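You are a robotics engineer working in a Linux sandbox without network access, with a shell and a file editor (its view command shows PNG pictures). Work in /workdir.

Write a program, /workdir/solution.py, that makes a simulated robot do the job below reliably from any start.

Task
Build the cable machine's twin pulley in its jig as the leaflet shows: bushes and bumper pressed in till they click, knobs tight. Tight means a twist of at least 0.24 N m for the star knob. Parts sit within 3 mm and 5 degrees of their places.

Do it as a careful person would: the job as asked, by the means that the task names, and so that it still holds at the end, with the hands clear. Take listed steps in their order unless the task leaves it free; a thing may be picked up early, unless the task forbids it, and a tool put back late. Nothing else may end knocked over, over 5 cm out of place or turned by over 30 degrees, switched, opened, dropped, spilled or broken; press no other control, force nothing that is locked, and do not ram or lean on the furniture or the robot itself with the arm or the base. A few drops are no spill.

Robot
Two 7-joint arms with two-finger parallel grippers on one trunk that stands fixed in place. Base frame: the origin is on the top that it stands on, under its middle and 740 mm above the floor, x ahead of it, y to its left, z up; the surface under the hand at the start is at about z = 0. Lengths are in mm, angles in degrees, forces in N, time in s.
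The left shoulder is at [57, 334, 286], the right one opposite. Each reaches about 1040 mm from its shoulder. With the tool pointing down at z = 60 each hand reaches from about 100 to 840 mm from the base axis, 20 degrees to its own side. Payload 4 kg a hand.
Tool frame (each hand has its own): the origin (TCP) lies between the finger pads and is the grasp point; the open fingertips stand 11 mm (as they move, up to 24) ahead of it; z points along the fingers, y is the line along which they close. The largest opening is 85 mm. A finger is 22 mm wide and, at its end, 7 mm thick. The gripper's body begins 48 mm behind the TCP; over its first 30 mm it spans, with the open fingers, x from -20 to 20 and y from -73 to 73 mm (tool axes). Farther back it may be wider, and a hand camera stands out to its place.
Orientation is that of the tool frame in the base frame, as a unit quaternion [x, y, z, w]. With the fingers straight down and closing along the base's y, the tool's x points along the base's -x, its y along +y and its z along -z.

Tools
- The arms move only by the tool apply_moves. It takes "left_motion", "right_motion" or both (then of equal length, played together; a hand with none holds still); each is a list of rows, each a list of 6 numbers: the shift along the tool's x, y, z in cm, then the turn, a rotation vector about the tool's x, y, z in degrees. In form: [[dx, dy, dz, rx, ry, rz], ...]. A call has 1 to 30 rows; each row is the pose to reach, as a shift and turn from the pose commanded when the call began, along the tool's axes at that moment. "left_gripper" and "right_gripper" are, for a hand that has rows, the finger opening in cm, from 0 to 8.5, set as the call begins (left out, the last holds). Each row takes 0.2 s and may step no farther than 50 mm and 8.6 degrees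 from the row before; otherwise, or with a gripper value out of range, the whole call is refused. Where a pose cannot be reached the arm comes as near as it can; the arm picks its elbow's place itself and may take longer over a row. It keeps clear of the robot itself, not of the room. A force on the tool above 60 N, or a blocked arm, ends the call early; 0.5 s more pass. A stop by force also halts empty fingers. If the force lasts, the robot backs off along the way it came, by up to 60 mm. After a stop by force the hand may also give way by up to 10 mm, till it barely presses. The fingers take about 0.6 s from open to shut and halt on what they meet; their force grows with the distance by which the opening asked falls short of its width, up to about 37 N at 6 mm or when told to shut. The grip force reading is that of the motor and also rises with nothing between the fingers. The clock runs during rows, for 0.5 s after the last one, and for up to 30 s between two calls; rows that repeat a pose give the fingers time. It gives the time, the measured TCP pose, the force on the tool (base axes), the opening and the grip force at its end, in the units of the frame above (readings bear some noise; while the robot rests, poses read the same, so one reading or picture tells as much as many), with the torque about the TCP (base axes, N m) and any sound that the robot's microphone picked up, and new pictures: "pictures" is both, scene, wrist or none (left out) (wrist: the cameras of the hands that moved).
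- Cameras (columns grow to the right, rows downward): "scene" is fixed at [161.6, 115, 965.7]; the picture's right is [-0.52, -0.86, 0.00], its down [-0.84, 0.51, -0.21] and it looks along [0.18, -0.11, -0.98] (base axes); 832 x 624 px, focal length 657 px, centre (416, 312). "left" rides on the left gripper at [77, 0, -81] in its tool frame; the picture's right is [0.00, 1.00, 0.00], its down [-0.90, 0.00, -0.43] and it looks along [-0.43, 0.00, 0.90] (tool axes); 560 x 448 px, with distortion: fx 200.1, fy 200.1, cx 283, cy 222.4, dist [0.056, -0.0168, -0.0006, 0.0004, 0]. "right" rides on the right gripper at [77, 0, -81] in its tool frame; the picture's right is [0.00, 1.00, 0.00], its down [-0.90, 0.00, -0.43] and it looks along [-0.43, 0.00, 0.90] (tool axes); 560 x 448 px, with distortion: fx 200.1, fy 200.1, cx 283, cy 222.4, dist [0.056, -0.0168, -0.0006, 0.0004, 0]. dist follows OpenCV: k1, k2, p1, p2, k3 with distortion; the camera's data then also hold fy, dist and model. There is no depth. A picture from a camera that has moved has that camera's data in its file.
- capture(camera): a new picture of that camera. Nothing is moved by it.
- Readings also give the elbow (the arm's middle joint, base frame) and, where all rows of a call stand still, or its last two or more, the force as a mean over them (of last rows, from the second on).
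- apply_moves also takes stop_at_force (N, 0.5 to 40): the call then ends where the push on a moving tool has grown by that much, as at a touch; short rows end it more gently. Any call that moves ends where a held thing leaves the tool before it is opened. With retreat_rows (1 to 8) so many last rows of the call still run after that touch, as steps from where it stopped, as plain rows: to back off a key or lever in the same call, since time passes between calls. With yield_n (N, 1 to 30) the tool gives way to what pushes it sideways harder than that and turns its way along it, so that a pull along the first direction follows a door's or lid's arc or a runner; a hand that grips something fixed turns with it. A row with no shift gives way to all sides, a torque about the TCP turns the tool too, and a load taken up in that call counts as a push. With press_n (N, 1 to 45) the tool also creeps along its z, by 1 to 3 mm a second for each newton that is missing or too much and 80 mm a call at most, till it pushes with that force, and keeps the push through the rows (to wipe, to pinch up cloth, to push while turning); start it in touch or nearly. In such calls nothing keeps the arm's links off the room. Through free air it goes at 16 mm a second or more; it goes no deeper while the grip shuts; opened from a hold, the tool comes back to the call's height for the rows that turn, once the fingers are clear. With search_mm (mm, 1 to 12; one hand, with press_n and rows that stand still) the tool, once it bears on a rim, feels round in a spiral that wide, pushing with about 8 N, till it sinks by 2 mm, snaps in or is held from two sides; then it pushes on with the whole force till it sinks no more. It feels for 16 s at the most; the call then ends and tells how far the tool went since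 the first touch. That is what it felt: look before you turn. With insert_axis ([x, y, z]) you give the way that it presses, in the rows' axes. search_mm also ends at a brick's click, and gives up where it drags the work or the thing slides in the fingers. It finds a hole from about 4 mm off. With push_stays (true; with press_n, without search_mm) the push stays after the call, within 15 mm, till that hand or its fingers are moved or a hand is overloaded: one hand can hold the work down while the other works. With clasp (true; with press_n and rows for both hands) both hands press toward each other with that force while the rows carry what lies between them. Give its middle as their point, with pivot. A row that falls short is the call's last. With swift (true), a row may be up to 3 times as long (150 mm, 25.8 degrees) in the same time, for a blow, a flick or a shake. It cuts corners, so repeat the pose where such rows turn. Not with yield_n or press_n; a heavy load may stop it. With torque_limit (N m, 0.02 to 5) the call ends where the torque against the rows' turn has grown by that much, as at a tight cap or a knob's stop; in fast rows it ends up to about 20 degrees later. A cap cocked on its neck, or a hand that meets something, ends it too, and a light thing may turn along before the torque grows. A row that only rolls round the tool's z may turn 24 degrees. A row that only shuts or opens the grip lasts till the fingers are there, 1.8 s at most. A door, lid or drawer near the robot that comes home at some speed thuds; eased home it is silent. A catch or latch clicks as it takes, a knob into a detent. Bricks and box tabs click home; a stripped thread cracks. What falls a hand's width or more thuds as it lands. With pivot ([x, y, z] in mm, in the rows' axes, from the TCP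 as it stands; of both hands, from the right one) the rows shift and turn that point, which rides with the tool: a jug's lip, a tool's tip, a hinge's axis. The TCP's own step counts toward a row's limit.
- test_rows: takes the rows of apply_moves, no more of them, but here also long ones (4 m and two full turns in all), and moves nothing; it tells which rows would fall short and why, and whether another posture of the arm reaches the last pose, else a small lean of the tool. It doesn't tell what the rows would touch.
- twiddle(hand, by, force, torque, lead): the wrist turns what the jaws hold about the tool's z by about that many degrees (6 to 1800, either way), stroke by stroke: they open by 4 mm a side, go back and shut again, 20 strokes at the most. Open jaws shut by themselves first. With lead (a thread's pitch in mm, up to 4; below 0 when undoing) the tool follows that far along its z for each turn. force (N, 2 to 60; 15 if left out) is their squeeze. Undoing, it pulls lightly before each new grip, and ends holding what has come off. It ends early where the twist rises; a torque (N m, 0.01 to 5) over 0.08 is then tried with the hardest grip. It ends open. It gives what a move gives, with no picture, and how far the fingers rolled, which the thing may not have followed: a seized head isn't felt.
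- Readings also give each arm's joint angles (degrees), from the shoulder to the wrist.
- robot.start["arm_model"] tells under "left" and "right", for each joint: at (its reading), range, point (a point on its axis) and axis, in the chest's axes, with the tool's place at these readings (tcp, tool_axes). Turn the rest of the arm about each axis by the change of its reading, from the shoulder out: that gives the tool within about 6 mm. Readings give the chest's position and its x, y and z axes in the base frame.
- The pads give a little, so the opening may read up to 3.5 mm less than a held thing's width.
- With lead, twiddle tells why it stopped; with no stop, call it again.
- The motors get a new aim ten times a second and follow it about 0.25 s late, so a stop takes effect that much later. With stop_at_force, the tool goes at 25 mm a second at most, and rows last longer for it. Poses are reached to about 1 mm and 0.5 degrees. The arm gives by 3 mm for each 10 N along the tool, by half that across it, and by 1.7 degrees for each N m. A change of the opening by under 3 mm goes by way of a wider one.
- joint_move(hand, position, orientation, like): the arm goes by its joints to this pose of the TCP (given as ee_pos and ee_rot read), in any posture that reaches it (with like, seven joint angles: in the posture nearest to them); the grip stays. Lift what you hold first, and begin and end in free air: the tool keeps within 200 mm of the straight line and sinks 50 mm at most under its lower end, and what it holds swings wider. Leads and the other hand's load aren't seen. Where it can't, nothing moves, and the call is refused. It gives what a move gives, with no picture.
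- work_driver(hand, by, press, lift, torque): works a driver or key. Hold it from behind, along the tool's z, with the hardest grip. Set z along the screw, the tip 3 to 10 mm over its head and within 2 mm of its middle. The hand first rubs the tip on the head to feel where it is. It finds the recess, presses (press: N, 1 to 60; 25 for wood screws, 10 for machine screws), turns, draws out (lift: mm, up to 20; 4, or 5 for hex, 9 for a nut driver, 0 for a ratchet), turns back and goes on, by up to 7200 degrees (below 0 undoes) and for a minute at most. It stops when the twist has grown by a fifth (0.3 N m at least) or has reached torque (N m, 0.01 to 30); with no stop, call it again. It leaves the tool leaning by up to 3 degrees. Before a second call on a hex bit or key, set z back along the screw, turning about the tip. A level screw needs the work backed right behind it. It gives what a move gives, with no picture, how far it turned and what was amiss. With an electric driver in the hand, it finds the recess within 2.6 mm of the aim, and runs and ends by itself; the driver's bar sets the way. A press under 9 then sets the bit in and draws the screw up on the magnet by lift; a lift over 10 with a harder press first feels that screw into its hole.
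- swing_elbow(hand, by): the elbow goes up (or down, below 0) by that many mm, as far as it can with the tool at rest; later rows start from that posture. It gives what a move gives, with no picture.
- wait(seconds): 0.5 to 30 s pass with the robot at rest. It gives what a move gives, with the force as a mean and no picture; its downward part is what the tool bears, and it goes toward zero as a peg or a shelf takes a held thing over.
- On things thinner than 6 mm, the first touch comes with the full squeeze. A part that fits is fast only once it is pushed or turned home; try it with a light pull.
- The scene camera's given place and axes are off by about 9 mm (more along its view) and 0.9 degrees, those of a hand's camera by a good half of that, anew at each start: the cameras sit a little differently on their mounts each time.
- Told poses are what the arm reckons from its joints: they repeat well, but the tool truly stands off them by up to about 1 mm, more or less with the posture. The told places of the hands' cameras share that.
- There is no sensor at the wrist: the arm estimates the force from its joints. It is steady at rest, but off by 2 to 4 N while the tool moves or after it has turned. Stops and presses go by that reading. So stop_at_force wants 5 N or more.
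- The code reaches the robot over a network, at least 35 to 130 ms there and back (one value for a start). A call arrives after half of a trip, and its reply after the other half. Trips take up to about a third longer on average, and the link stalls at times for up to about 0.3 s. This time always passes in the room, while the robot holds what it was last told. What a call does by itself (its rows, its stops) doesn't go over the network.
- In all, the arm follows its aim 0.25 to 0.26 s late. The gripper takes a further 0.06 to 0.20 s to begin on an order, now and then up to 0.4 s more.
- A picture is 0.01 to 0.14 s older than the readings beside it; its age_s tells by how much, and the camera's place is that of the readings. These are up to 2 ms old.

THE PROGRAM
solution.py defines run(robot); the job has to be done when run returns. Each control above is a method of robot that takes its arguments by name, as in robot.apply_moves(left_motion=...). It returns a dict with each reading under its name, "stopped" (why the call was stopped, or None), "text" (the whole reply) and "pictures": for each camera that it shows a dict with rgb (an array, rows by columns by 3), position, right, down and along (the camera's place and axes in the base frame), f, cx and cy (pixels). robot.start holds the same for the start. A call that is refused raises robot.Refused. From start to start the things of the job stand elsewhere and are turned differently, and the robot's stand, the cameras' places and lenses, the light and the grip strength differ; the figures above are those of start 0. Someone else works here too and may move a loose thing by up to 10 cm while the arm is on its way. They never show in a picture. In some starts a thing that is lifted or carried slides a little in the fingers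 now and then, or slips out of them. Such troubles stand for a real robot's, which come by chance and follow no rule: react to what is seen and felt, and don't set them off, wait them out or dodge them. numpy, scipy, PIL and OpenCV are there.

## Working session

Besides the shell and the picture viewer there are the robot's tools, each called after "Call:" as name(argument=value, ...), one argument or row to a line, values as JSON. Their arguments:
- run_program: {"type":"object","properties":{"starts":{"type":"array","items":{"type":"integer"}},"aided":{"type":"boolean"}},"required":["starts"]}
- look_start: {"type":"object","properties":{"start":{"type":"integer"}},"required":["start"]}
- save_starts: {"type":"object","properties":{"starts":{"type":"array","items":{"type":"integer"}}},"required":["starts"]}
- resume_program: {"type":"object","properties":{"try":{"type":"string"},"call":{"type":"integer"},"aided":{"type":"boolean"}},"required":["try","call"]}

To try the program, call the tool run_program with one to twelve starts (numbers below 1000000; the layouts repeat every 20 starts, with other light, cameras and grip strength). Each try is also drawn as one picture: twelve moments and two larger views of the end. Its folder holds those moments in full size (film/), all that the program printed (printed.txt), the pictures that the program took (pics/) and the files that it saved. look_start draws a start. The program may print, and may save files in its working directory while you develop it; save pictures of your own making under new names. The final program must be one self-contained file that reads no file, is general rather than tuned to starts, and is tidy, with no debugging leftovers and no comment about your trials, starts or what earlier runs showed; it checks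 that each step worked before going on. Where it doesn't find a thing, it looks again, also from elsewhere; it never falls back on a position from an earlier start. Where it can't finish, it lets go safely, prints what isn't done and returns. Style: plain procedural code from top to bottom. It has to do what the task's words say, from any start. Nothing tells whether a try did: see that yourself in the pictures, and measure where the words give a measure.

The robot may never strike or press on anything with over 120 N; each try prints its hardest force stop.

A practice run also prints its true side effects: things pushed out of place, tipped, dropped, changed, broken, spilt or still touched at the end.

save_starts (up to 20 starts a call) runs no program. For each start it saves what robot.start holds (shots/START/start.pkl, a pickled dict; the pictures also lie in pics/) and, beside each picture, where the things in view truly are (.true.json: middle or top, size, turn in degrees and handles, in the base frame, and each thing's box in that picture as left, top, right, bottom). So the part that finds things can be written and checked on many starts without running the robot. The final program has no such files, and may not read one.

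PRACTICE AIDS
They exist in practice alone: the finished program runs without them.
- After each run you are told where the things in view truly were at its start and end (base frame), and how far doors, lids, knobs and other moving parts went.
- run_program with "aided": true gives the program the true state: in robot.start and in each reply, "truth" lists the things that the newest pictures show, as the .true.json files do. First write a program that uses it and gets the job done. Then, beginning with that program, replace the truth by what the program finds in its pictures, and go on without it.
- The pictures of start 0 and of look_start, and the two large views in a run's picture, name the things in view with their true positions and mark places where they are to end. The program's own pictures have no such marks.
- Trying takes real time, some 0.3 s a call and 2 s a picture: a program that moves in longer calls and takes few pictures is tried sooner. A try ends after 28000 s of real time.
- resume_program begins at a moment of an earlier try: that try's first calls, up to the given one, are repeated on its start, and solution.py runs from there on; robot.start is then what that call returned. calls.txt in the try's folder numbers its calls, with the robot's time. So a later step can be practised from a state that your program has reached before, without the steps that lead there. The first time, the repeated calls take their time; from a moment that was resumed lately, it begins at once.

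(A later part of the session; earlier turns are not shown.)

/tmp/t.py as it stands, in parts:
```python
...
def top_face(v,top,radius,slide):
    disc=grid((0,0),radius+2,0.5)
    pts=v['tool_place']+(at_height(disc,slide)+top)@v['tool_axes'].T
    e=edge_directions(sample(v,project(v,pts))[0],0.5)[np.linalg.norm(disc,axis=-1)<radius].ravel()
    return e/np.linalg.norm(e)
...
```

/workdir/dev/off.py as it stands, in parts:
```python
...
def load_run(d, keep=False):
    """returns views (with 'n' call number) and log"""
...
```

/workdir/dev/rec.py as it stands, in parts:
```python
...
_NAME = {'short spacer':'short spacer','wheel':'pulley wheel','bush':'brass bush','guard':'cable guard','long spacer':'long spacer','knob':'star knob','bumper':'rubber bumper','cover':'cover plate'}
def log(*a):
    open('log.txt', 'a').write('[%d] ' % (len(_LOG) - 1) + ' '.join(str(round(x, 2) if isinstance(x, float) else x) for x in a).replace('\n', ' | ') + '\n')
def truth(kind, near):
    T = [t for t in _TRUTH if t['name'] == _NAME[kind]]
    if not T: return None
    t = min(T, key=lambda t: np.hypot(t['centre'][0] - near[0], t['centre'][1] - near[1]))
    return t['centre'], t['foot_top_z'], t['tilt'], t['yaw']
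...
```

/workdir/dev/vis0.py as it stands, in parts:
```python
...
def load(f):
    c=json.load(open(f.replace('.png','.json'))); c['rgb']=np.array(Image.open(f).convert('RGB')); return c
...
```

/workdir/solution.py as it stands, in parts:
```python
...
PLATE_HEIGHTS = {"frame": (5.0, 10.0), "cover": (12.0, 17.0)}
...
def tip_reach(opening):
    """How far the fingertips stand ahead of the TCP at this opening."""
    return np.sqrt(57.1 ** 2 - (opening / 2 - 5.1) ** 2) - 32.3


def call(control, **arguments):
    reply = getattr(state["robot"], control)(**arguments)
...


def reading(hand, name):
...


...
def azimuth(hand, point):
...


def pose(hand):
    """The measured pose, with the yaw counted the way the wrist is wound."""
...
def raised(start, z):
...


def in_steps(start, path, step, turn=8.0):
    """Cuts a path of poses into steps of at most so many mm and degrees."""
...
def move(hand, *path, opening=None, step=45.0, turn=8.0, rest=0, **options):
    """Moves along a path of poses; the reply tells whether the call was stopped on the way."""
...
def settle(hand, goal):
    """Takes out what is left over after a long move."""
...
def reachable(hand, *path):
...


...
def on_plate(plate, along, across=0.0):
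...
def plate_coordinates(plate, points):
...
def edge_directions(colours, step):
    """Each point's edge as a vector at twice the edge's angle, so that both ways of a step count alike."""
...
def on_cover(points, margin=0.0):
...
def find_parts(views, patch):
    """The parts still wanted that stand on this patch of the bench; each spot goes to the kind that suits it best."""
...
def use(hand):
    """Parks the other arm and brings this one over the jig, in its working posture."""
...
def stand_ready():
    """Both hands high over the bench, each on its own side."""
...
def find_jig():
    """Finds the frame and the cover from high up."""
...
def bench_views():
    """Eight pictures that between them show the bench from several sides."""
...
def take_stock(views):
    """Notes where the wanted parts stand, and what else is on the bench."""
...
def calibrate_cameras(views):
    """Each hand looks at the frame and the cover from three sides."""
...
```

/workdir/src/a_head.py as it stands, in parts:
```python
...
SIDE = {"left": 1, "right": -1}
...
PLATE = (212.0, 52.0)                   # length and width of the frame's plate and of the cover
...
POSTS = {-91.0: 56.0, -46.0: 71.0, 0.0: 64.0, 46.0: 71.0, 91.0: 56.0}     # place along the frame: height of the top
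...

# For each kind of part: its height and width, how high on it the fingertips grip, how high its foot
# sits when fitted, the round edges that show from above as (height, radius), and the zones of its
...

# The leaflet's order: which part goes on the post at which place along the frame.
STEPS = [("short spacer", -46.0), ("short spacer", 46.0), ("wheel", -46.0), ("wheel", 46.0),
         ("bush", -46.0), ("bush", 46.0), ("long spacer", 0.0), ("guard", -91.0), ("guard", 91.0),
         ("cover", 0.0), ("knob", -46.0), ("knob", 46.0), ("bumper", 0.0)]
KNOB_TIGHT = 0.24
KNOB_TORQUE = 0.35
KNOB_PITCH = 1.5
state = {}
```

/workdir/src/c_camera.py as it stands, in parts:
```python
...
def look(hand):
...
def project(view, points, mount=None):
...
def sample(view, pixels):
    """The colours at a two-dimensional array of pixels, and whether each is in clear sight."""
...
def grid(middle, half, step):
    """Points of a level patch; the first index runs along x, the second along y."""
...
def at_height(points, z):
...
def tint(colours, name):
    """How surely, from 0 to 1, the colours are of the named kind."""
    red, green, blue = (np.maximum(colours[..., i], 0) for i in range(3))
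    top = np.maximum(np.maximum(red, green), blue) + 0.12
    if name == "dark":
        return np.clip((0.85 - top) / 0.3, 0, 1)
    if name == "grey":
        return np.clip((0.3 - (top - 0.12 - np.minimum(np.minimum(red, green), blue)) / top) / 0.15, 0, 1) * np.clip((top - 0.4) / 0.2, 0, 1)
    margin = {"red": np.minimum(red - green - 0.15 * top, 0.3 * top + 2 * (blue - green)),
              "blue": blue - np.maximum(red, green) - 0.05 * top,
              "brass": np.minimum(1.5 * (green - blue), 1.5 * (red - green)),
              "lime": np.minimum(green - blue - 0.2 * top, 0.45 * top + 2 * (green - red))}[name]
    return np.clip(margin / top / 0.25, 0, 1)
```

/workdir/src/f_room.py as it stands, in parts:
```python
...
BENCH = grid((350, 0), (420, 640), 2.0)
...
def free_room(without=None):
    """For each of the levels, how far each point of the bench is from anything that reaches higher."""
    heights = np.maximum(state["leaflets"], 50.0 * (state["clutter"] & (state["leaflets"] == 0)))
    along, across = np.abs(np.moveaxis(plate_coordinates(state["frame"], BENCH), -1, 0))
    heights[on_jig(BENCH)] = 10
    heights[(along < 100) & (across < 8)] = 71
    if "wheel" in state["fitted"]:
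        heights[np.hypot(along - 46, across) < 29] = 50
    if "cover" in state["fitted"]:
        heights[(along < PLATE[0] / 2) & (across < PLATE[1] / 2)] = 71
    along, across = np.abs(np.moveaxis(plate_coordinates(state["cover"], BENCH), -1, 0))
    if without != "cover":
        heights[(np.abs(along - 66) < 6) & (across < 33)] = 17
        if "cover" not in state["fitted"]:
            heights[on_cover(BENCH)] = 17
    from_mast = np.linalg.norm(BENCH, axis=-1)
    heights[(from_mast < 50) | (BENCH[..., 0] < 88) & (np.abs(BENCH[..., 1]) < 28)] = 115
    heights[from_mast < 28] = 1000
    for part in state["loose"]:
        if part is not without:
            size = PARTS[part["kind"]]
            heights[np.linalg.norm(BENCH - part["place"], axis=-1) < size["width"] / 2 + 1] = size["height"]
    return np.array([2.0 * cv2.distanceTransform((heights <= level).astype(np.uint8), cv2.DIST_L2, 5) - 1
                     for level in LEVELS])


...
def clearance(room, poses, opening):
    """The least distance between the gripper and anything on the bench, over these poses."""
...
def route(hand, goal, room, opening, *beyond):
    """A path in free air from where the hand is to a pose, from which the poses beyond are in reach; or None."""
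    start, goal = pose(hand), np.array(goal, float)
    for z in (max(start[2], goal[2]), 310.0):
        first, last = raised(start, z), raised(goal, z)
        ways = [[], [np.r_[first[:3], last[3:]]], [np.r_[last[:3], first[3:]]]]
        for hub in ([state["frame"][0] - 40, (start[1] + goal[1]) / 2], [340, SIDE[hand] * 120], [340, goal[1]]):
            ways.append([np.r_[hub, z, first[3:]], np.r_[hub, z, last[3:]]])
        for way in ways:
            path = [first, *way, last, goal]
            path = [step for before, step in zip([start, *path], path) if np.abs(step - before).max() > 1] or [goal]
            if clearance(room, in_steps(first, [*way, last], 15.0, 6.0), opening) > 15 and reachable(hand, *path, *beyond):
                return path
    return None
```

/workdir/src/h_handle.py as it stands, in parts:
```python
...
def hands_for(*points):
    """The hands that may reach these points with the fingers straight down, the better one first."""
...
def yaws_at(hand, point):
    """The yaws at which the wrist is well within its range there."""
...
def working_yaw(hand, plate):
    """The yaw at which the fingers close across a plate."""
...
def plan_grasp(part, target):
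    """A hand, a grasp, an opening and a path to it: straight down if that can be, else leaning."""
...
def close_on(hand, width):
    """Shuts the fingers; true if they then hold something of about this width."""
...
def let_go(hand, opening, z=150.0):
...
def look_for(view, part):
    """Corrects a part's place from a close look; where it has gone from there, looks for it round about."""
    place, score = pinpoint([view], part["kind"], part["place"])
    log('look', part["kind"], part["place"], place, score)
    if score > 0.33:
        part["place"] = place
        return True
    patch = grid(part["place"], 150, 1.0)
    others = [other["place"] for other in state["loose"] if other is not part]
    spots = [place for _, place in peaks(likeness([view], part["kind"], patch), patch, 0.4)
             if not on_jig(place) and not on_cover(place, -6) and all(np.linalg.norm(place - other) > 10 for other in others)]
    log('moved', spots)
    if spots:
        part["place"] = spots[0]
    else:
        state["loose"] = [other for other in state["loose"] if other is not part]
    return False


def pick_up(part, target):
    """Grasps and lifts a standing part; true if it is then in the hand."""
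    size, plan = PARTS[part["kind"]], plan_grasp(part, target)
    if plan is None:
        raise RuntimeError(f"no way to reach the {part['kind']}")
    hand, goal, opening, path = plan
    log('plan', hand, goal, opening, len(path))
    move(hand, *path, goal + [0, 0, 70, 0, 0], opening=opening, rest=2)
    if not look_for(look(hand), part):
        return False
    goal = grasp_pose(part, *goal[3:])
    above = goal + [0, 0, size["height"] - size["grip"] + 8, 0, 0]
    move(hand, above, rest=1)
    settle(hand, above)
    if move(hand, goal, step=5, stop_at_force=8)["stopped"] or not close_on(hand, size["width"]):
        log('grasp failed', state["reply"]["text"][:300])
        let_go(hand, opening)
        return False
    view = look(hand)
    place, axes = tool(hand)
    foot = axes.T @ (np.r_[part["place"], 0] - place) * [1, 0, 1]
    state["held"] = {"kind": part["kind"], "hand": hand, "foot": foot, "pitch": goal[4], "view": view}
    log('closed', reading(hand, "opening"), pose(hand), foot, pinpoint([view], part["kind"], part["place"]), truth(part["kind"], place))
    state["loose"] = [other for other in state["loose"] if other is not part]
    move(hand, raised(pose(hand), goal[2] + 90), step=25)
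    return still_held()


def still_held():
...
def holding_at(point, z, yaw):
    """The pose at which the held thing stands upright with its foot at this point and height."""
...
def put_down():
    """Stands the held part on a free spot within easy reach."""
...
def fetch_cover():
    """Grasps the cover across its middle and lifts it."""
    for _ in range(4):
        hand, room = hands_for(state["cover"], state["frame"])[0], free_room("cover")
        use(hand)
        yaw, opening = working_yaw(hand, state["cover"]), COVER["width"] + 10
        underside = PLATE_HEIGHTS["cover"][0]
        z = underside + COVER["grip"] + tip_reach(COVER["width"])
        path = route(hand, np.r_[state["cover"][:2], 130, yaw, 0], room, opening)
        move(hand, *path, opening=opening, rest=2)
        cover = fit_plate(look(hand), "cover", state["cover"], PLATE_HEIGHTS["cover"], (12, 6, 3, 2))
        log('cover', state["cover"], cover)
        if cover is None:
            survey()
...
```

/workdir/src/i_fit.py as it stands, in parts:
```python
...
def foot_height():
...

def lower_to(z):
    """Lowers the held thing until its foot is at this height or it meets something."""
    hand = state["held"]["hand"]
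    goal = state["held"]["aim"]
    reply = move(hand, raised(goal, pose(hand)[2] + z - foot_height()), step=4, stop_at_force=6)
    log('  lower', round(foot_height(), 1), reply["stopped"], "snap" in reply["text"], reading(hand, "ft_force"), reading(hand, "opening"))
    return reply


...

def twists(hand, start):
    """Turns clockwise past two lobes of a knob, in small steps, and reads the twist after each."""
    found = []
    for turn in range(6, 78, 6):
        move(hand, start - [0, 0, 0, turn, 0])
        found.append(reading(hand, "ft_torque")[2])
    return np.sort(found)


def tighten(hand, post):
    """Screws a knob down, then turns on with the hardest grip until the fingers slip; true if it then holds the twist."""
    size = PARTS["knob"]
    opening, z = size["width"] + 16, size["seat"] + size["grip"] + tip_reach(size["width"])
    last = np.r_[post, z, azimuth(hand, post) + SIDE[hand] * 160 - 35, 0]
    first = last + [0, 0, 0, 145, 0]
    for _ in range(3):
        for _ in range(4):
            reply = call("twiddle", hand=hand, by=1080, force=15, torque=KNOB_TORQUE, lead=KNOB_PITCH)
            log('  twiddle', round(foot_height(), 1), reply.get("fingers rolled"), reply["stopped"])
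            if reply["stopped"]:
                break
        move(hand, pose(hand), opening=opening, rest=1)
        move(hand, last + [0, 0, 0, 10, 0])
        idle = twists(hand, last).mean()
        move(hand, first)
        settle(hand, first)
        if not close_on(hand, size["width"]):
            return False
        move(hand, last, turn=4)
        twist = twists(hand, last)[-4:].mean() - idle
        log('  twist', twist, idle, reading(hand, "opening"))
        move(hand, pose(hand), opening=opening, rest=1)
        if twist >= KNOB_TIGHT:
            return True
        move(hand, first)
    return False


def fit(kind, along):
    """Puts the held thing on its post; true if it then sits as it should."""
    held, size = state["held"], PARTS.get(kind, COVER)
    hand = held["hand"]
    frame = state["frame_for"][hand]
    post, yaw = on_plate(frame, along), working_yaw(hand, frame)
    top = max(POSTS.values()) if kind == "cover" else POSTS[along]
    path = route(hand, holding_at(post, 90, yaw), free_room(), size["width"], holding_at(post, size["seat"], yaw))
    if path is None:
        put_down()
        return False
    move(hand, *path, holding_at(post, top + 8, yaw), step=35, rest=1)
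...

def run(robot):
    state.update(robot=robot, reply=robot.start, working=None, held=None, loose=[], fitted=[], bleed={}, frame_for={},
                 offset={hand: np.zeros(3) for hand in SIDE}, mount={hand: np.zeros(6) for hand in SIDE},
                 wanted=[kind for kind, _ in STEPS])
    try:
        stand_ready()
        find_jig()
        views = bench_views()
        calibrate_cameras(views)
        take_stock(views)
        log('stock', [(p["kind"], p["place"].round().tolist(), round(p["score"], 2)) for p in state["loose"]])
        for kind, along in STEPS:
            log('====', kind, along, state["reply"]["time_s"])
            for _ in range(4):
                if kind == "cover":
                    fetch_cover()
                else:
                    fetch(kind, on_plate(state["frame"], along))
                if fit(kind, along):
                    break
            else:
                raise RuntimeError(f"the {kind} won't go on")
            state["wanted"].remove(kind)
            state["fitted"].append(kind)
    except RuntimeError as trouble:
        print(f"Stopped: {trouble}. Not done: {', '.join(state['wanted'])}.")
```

View /workdir/v/a.png

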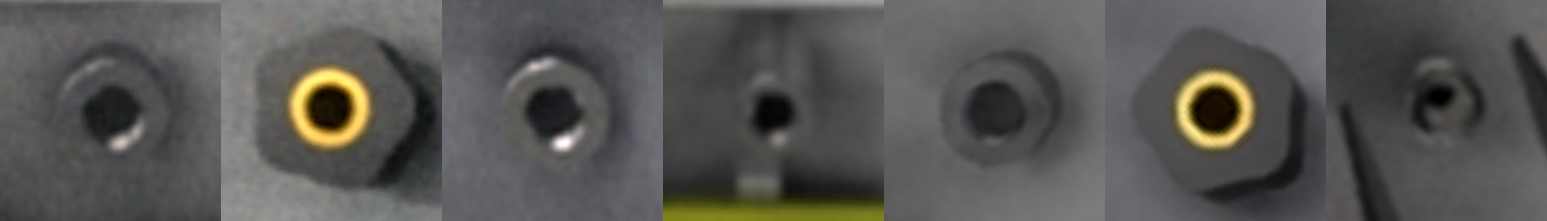

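```bash
cd /workdir && python3 - <<'EOF'
import re
def sub(f,a,b,n=1):
    s=open(f).read(); assert s.count(a)>=1,(f,a); open(f,'w').write(s.replace(a,b) if n==0 else s.replace(a,b,n))
f='src/a_head.py'
s=open(f).read()
a=s.index('# For each kind of part'); b=s.index("# The leaflet's order")
s=s[:a]+'''# For each kind of part: its height, width and bore, how high on it the fingertips grip, how high its
# foot is when it is let go and when it is fitted, the round edges that show from above as
# (height, radius), and the zones of its top as (inner radius, outer radius, colour).
PARTS = {
    "short spacer": {"height": 10, "width": 21, "bore": 11, "grip": 2, "release": 10, "seat": 10,
                     "rings": [(10, 10.5), (10, 5.5)],
                     "zones": [(6.5, 9.5, "grey"), (12, 17, "grey")]},
    "wheel": {"height": 20, "width": 57, "bore": 18, "grip": 3, "release": 20, "seat": 20,
              "rings": [(20, 28.5), (20, 28.5), (20, 9.0)],
              "zones": [(0, 27, "dim"), (32, 40, "grey")]},
    "bush": {"height": 28, "width": 24, "bore": 10.5, "grip": 10, "release": 33, "seat": 21,
             "rings": [(28, 12.0), (28, 5.0)],
             "zones": [(0, 3.5, "dark"), (6.5, 11, "brass")]},
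    "long spacer": {"height": 39, "width": 15.5, "bore": 8.5, "grip": 20, "release": 10, "seat": 10,
                    "rings": [(39, 7.5), (39, 4.4), (39, 4.4)],
                    "zones": [(0, 3, "dark"), (5.5, 11, "grey")]},
    "guard": {"height": 39, "width": 15.5, "bore": 7, "grip": 20, "release": 10, "seat": 10,
              "rings": [(39, 7.7), (39, 3.6)],
              "zones": [(0, 2.5, "dark"), (4.5, 7, "red")]},
    "knob": {"height": 18, "width": 32, "bore": 10, "grip": 3, "release": 64, "seat": 54,
             "rings": [(18, 7.6), (18, 5.0)],
             "zones": [(0, 3.5, "dark"), (5.5, 7, "brass"), (9.5, 13, "dim")]},
    "bumper": {"height": 18, "width": 21, "bore": 0, "grip": 2.5, "release": 55, "seat": 55,
               "rings": [(18, 8.0), (13, 10.6), (0, 10.6)],
               "zones": [(0, 8, "blue"), (16, 20, "grey")]},
}
COVER = {"height": 5, "width": PLATE[1], "bore": 9, "grip": -9, "release": 49, "seat": 49}

'''+s[b:]
open(f,'w').write(s)
sub('src/c_camera.py','''    if name == "grey":
        return np.clip((0.3 - (top - 0.12 - np.minimum(np.minimum(red, green), blue)) / top) / 0.15, 0, 1) * np.clip((top - 0.4) / 0.2, 0, 1)
''','''    if name in ("grey", "dim"):
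        plain = np.clip((0.3 - (top - 0.12 - np.minimum(np.minimum(red, green), blue)) / top) / 0.15, 0, 1)
        return plain * np.clip((top - 0.35) / 0.2 if name == "grey" else (1.05 - top) / 0.3, 0, 1)
''')
sub('src/f_room.py','''    heights[(from_mast < 50) | (BENCH[..., 0] < 88) & (np.abs(BENCH[..., 1]) < 28)] = 115
''','''    heights[from_mast < 50] = 89
    heights[(BENCH[..., 0] < 77) & (np.abs(BENCH[..., 1]) < 26)] = 115
''')
sub('src/f_room.py','''    start, goal = pose(hand), np.array(goal, float)
    for z in''','''    start, goal, paths = pose(hand), np.array(goal, float), []
    for z in''')
sub('src/f_room.py','''            if clearance(room, in_steps(first, [*way, last], 15.0, 6.0), opening) > 15 and reachable(hand, *path, *beyond):
                return path
    return None
''','''            if clearance(room, in_steps(first, [*way, last], 15.0, 6.0), opening) > 12:
                paths.append(path)
    return next((path for path in paths[:1] + paths[1::3] if reachable(hand, *path, *beyond)), None)
''')
sub('src/h_handle.py','if score > 0.33:','if score > 0.26:')
sub('src/h_handle.py','COVER["width"] + 10','COVER["width"] + 8')
f='src/i_fit.py'
s=open(f).read()
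a=s.index('def lower_to'); b=s.index('def twists')
s=s[:a]+'''def top_face(view, slide):
    """The edges on the held thing's top, supposing that it has slid so far down in the fingers."""
    held = state["held"]
    size = PARTS.get(held["kind"], COVER)
    disc = grid((0, 0), size["width"] / 2 + 2, 0.5)
    points = view["tool_place"] + (at_height(disc, slide - size["height"]) + held["foot"]) @ view["tool_axes"].T
    edges = edge_directions(sample(view, project(view, points))[0], 0.5)
    edges = edges[np.linalg.norm(disc, axis=-1) < (7 if held["kind"] == "cover" else size["width"] / 2 + 0.5)].ravel()
    return edges / np.linalg.norm(edges)


def allow_for_slide():
    """Compares the held thing with the picture taken as it was grasped."""
    held = state["held"]
    view, before, slides = look(held["hand"]), top_face(held["view"], 0), np.arange(-5, 16, 0.5)
    match = np.array([before @ top_face(view, slide) for slide in slides])
    log('  slide', slides[match.argmax()], match.max(), match[np.abs(slides) <= 1].max(), pose(held["hand"]), held["foot"], truth(held["kind"], pose(held["hand"])))
    if match.max() > max(match[np.abs(slides) <= 1].max() + 0.08, 0.35):
        held.update(foot=held["foot"] + [0, 0, slides[match.argmax()]], view=view)


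def thread_on(aim):
    """Lowers the held thing onto its post, feeling for the hole where it meets something; true once it is down."""
    hand, kind = state["held"]["hand"], state["held"]["kind"]
    release = PARTS.get(kind, COVER)["release"]
    far_enough = 42 if kind == "bush" else release + 1.5
    for searching in (False, True, False, True, False):
        if searching:
            reply = call("apply_moves", **{f"{hand}_motion": [[0] * 6] * 2}, press_n=8, search_mm=4)
            aim = np.r_[pose(hand)[:2], aim[2:]]
        else:
            reply = move(hand, raised(aim, pose(hand)[2] + release - 1.5 - foot_height()), step=3.5, stop_at_force=6)
        log('  search' if searching else '  lower', round(foot_height(), 1), (reply["stopped"] or "")[28:70], pose(hand) - aim, reading(hand, "opening"))
        if not still_held():
            return False
        if foot_height() > far_enough:
            allow_for_slide()
        if foot_height() < far_enough or "snap" in reply["text"]:
            return True
    return False


def press_on(hand, kind, post, force):
    """Presses with the fingertips on a part's top, astride its post; gives how far above its seat it then is."""
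    size = PARTS.get(kind, COVER)
    opening = size["bore"] + 2.5
    seated = np.r_[post, size["seat"] + size["height"] + tip_reach(opening), working_yaw(hand, state["frame_for"][hand]), 0]
    above = raised(seated, max(max(POSTS.values()), size["release"] + size["height"] + 8) + 4 + tip_reach(opening))
    move(hand, raised(pose(hand), above[2]))
    move(hand, above, opening=opening, rest=2)
    settle(hand, above)
    reply = move(hand, seated - [0, 0, 3 + force / 3, 0, 0], step=3, stop_at_force=force)
    excess = pose(hand)[2] - seated[2]
    log('  press', round(excess, 1), "snap" in reply["text"], (reply["stopped"] or "")[28:70], reading(hand, "ft_force"))
    move(hand, raised(pose(hand), above[2]))
    return excess


def centre_wheel(hand, post):
    """Grips a wheel on its axle from two directions, so that its bore lines up with the bush."""
    size = PARTS["wheel"]
    z, opening = size["seat"] + 10 + tip_reach(size["width"]), size["width"] + 14
    for turn in (-40, 40):
        goal = np.r_[post, z, working_yaw(hand, state["frame_for"][hand]) + turn, 0]
        move(hand, raised(goal, z + 45), opening=opening, rest=2)
        settle(hand, raised(goal, z + 45))
        if not move(hand, goal, step=5, stop_at_force=8)["stopped"]:
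            close_on(hand, size["width"])
        let_go(hand, opening, z + 45)


'''+s[b:]
a=s.index('def tighten'); b=s.index('def run(')
s=s[:a]+'''def tighten(hand, post):
    """Screws a knob down, then turns on with the hardest grip until the fingers slip; true if it then holds the twist."""
    size = PARTS["knob"]
    opening, z = size["width"] + 16, size["seat"] + 6 + tip_reach(size["width"])
    last = np.r_[post, z, azimuth(hand, post) + SIDE[hand] * 160 - 35, 0]
    first = last + [0, 0, 0, 145, 0]
    move(hand, pose(hand), opening=opening, rest=1)
    move(hand, np.r_[post, z + size["release"] - size["seat"] - 1, pose(hand)[3], 0], rest=1)
    if not close_on(hand, size["width"]):
        return False
    for _ in range(3):
        for _ in range(4):
            reply = call("twiddle", hand=hand, by=1080, force=15, torque=KNOB_TORQUE, lead=KNOB_PITCH)
            log('  twiddle', round(pose(hand)[2] - z, 1), reply.get("fingers rolled"), reply["stopped"])
            if reply["stopped"]:
                break
        move(hand, pose(hand), opening=opening, rest=1)
        move(hand, last + [0, 0, 0, 10, 0])
        idle = twists(hand, last).mean()
        move(hand, first)
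        settle(hand, first)
        if not close_on(hand, size["width"]):
            break
        move(hand, last, turn=4)
        found = twists(hand, last)
        twist = found[-4:].mean() - idle
        log('  twist', twist, idle, (100 * (found - idle)).round(), reading(hand, "opening"))
        move(hand, pose(hand), opening=opening, rest=1)
        if twist >= KNOB_TIGHT:
            return True
        move(hand, first)
    raise RuntimeError("the knob doesn't get tight")


def fit(kind, along):
    """Puts the held thing on its post; false if it has to be fetched anew."""
    size, hand = PARTS.get(kind, COVER), state["held"]["hand"]
    frame = state["frame_for"][hand]
    post, yaw = on_plate(frame, along), working_yaw(hand, frame)
    top = max(POSTS.values()) if kind == "cover" else POSTS[along]
    path = route(hand, holding_at(post, 92, yaw), free_room(), size["width"], holding_at(post, size["release"], yaw))
    if path is None:
        put_down()
        return False
    move(hand, *path, step=35, rest=1)
    if not still_held():
        return False
    allow_for_slide()
    aim = holding_at(post, top + 8, yaw)
    move(hand, aim, step=10, rest=1)
    settle(hand, aim)
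    down = still_held() and thread_on(aim)
    if still_held() and not down:
        move(hand, raised(pose(hand), aim[2] + 20), step=8)
        if still_held():
            put_down()
            return False
    if kind == "knob":
        down = tighten(hand, post)
        state["working"] = None
    let_go(hand, size["width"] + (16 if kind == "knob" else 9), pose(hand)[2] + size["height"] - size["grip"] + 14)
    if kind in ("bush", "bumper") or not down and kind != "knob":
        excess = press_on(hand, kind, post, 38 if kind in ("bush", "bumper") else 8)
        if kind == "bush" and excess > 2.5:
            centre_wheel(hand, post)
            excess = press_on(hand, kind, post, 38)
        if excess > 2.5:
            raise RuntimeError(f"the {kind} is stuck on its post")
        down = excess > -2.5
    move(hand, raised(pose(hand), 150))
    look(hand)
    log('after', down, truth(kind, post))
    return down


'''+s[b:]
open(f,'w').write(s)
EOF
cat > dev/exp.py <<'EOF'

# ---- experiment: drops
import os as _os
def which_start(robot):
    for n in range(20):
        s = _pk.load(open('/workdir/shots/%d/start.pkl' % n, 'rb'))
        if np.allclose(s['left_ee_pos'], robot.start['left_ee_pos'], atol=0.5) and np.allclose(s['right_ee_pos'], robot.start['right_ee_pos'], atol=0.5): return n
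def drops(robot, forced):
    state.update(robot=robot, reply=robot.start, working=None, held=None, loose=[], fitted=[], bleed={}, frame_for={},
                 offset={hand: np.zeros(3) for hand in SIDE}, mount={hand: np.zeros(6) for hand in SIDE}, wanted=[kind for kind, _ in STEPS])
    stand_ready(); find_jig(); views = bench_views(); calibrate_cameras(views); take_stock(views)
    rng = np.random.default_rng(int(abs(robot.start['left_ee_pos'][0]) * 10))
    for part in sorted(state["loose"], key=lambda p: p["place"][1]):
        if not hands_for(part["place"]) or np.linalg.norm(part["place"]) < 160: continue
        try:
            if not pick_up(part, part["place"]): continue
        except RuntimeError: continue
        hand, kind = state["held"]["hand"], part["kind"]; p = pose(hand)
        way = state["frame"][:2] * [0.6, 1] - p[:2]; way = way / np.linalg.norm(way)
        if forced:
            q = p + [0, 0, -35, 0, 0]; q[4] = rng.uniform(45, 70) if kind not in ('guard', 'long spacer') else 40
            if reachable(hand, p + [0, 0, 0, 0, q[4]], q) and clearance(free_room(), [q], 60) > 5: move(hand, p + [0, 0, 0, 0, q[4]], q)
            move(hand, pose(hand), opening=PARTS[kind]["width"] + 10, rest=3)
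            move(hand, raised(pose(hand), 160), np.r_[p[:2], 160, p[3], 0])
        else:
            move(hand, p + np.r_[way * 36, 0, 0, 0], opening=PARTS[kind]["width"] + 4, step=rng.choice([4, 9, 18]), rest=2)
        state["held"] = None
        look(hand)
        T = [t for t in _TRUTH if t['name'] == _NAME[kind]]
        log('DROP', kind, part["place"], pose(hand), truth(kind, part["place"]))
        t = truth(kind, part["place"])
        if t: state["loose"].append({"kind": kind, "place": np.array(t[0][:2])})
    hand = hands_for(state["cover"], state["frame"])[0]
    fetch_cover(); p = pose(hand)
    move(hand, p - [rng.uniform(0, 40), 0, 0, 0, 0], opening=57, step=9, rest=2); state["held"] = None
    move(hand, raised(pose(hand), 190)); look(hand); log('DROP', 'cover', p, truth('cover', p))
    stand_ready(); log('SURVEY'); bench_views()
    call('capture', camera='scene')
    for t in sorted([t for t in _TRUTH if t['name'] in _NAME.values() and t['tilt'] > 20], key=lambda t: t['centre'][1]):
        c = np.array(t['centre'][:2]); hs = hands_for(c)
        if not hs: continue
        hand = hs[0]; use(hand)
        for pitch in (0, -30):
            goal = np.r_[c, 100, rng.choice(yaws_at(hand, c)[6:-6]), pitch]
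            path = route(hand, goal, free_room(), 45)
            if path: move(hand, *path, opening=45, rest=2); look(hand); log('CLOSE', t)
_full = _run
def _run(robot):
    n = which_start(robot); log('START', n)
    if n in (1, 3, 4): return drops(robot, False)
    if n in (2, 5, 8, 13): return drops(robot, True)
    return _full(robot)
EOF
cat src/*.py dev/rec.py dev/exp.py > solution.py && python3 -m py_compile solution.py && python3 - <<'EOF'
exec(open('/workdir/dev/off.py').read())
# detection check on saved surveys with the new tints
for d in ['runs/009_start9','runs/014_start0','runs/014_start12']:
    if not os.path.exists(d+'/state.pkl'): print(d,'no state'); continue
    V,L=load_run(d); S=pickle.load(open(d+'/state.pkl','rb')); state.update(S); state['wanted']=[k for k,_ in STEPS]
    print(d,[(p['kind'],p['place'].round().tolist(),round(p['score'],2)) for p in find_parts(V[2:10],grid((300,state['frame'][1]),(330,460),1.5))])
EOF
```

```text
runs/009_start9 no state
runs/014_start0 [('bush', [249.0, -68.0], 0.58), ('knob', [303.0, 157.0], 0.54), ('guard', [201.0, -302.0], 0.53), ('bush', [478.0, -245.0], 0.5), ('knob', [165.0, 255.0], 0.5), ('guard', [417.0, 192.0], 0.46), ('short spacer', [282.0, 61.0], 0.54), ('wheel', [274.0, 262.0], 0.44), ('wheel', [288.0, -236.0], 0.44), ('bumper', [232.0, 93.0], 0.41), ('long spacer', [512.0, -135.0], 0.35), ('short spacer', [436.0, -18.0], 0.34)]
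runs/014_start12 [('knob', [222.0, -20.0], 0.6), ('bush', [96.0, 74.0], 0.57), ('guard', [237.0, 221.0], 0.5), ('bush', [158.0, -161.0], 0.5), ('short spacer', [228.0, -200.0], 0.56), ('bumper', [240.0, 173.0], 0.47), ('wheel', [128.0, -4.0], 0.46), ('wheel', [322.0, 142.0], 0.45), ('knob', [474.0, -340.0], 0.39), ('guard', [75.0, -238.0], 0.37), ('short spacer', [460.0, 142.0], 0.37), ('long spacer', [380.0, -19.0], 0.34)]
```

```bash
cd /workdir && python3 - <<'EOF'
def sub(f,a,b,n=1):
    s=open(f).read(); assert s.count(a)>=1,(f,a); open(f,'w').write(s.replace(a,b) if n==0 else s.replace(a,b,n))
f='src/h_handle.py'
sub(f,'''def pick_up(part, target):
    """Grasps and lifts a standing part; true if it is then in the hand."""
    size, plan = PARTS[part["kind"]], plan_grasp(part, target)
    if plan is None:
''','''def pick_up(part, target):
    """Grasps and lifts a standing part; true if it is then in the hand."""
    size, plan = PARTS[part["kind"]], plan_grasp(part, target)
    if plan is None and "cover" not in state["fitted"] and on_cover(part["place"], 15):
        shift_cover(-np.sign(plate_coordinates(state["cover"], part["place"])[0]))
        plan = plan_grasp(part, target)
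    if plan is None:
''')
s=open(f).read()
s+='''

def shift_cover(way):
    """Moves the cover along its supports, to bare what lies under one of its ends."""
    fetch_cover()
    hand, middle = state["held"]["hand"], on_plate(state["supports"], 30 * way)
    goal = holding_at(middle, PLATE_HEIGHTS["cover"][0], working_yaw(hand, state["supports"]))
    move(hand, raised(goal, pose(hand)[2]), goal + [0, 0, 20, 0, 0], step=20, rest=1)
    if still_held():
        settle(hand, goal + [0, 0, 20, 0, 0])
        move(hand, goal - [0, 0, 1, 0, 0], step=3, stop_at_force=5)
        state["cover"] = np.r_[middle, state["supports"][2]]
        let_go(hand, COVER["width"] + 8)
'''
open(f,'w').write(s)
sub('src/f_room.py','''    along, across = np.abs(np.moveaxis(plate_coordinates(state["cover"], BENCH), -1, 0))
    if without != "cover":
        heights[(np.abs(along - 66) < 6) & (across < 33)] = 17
        if "cover" not in state["fitted"]:
            heights[on_cover(BENCH)] = 17
''','''    along, across = np.abs(np.moveaxis(plate_coordinates(state["supports"], BENCH), -1, 0))
    heights[(np.abs(along - 66) < 6) & (across < 33)] = 17
    if without != "cover" and "cover" not in state["fitted"]:
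        heights[on_cover(BENCH)] = 17
''')
sub('src/g_survey.py','''        log('calib\'''','''        state["supports"] = state["cover"].copy()
        log('calib\'''')
EOF
cat src/*.py dev/rec.py dev/exp.py > solution.py && python3 -m py_compile solution.py
```

```text
(no output)
```

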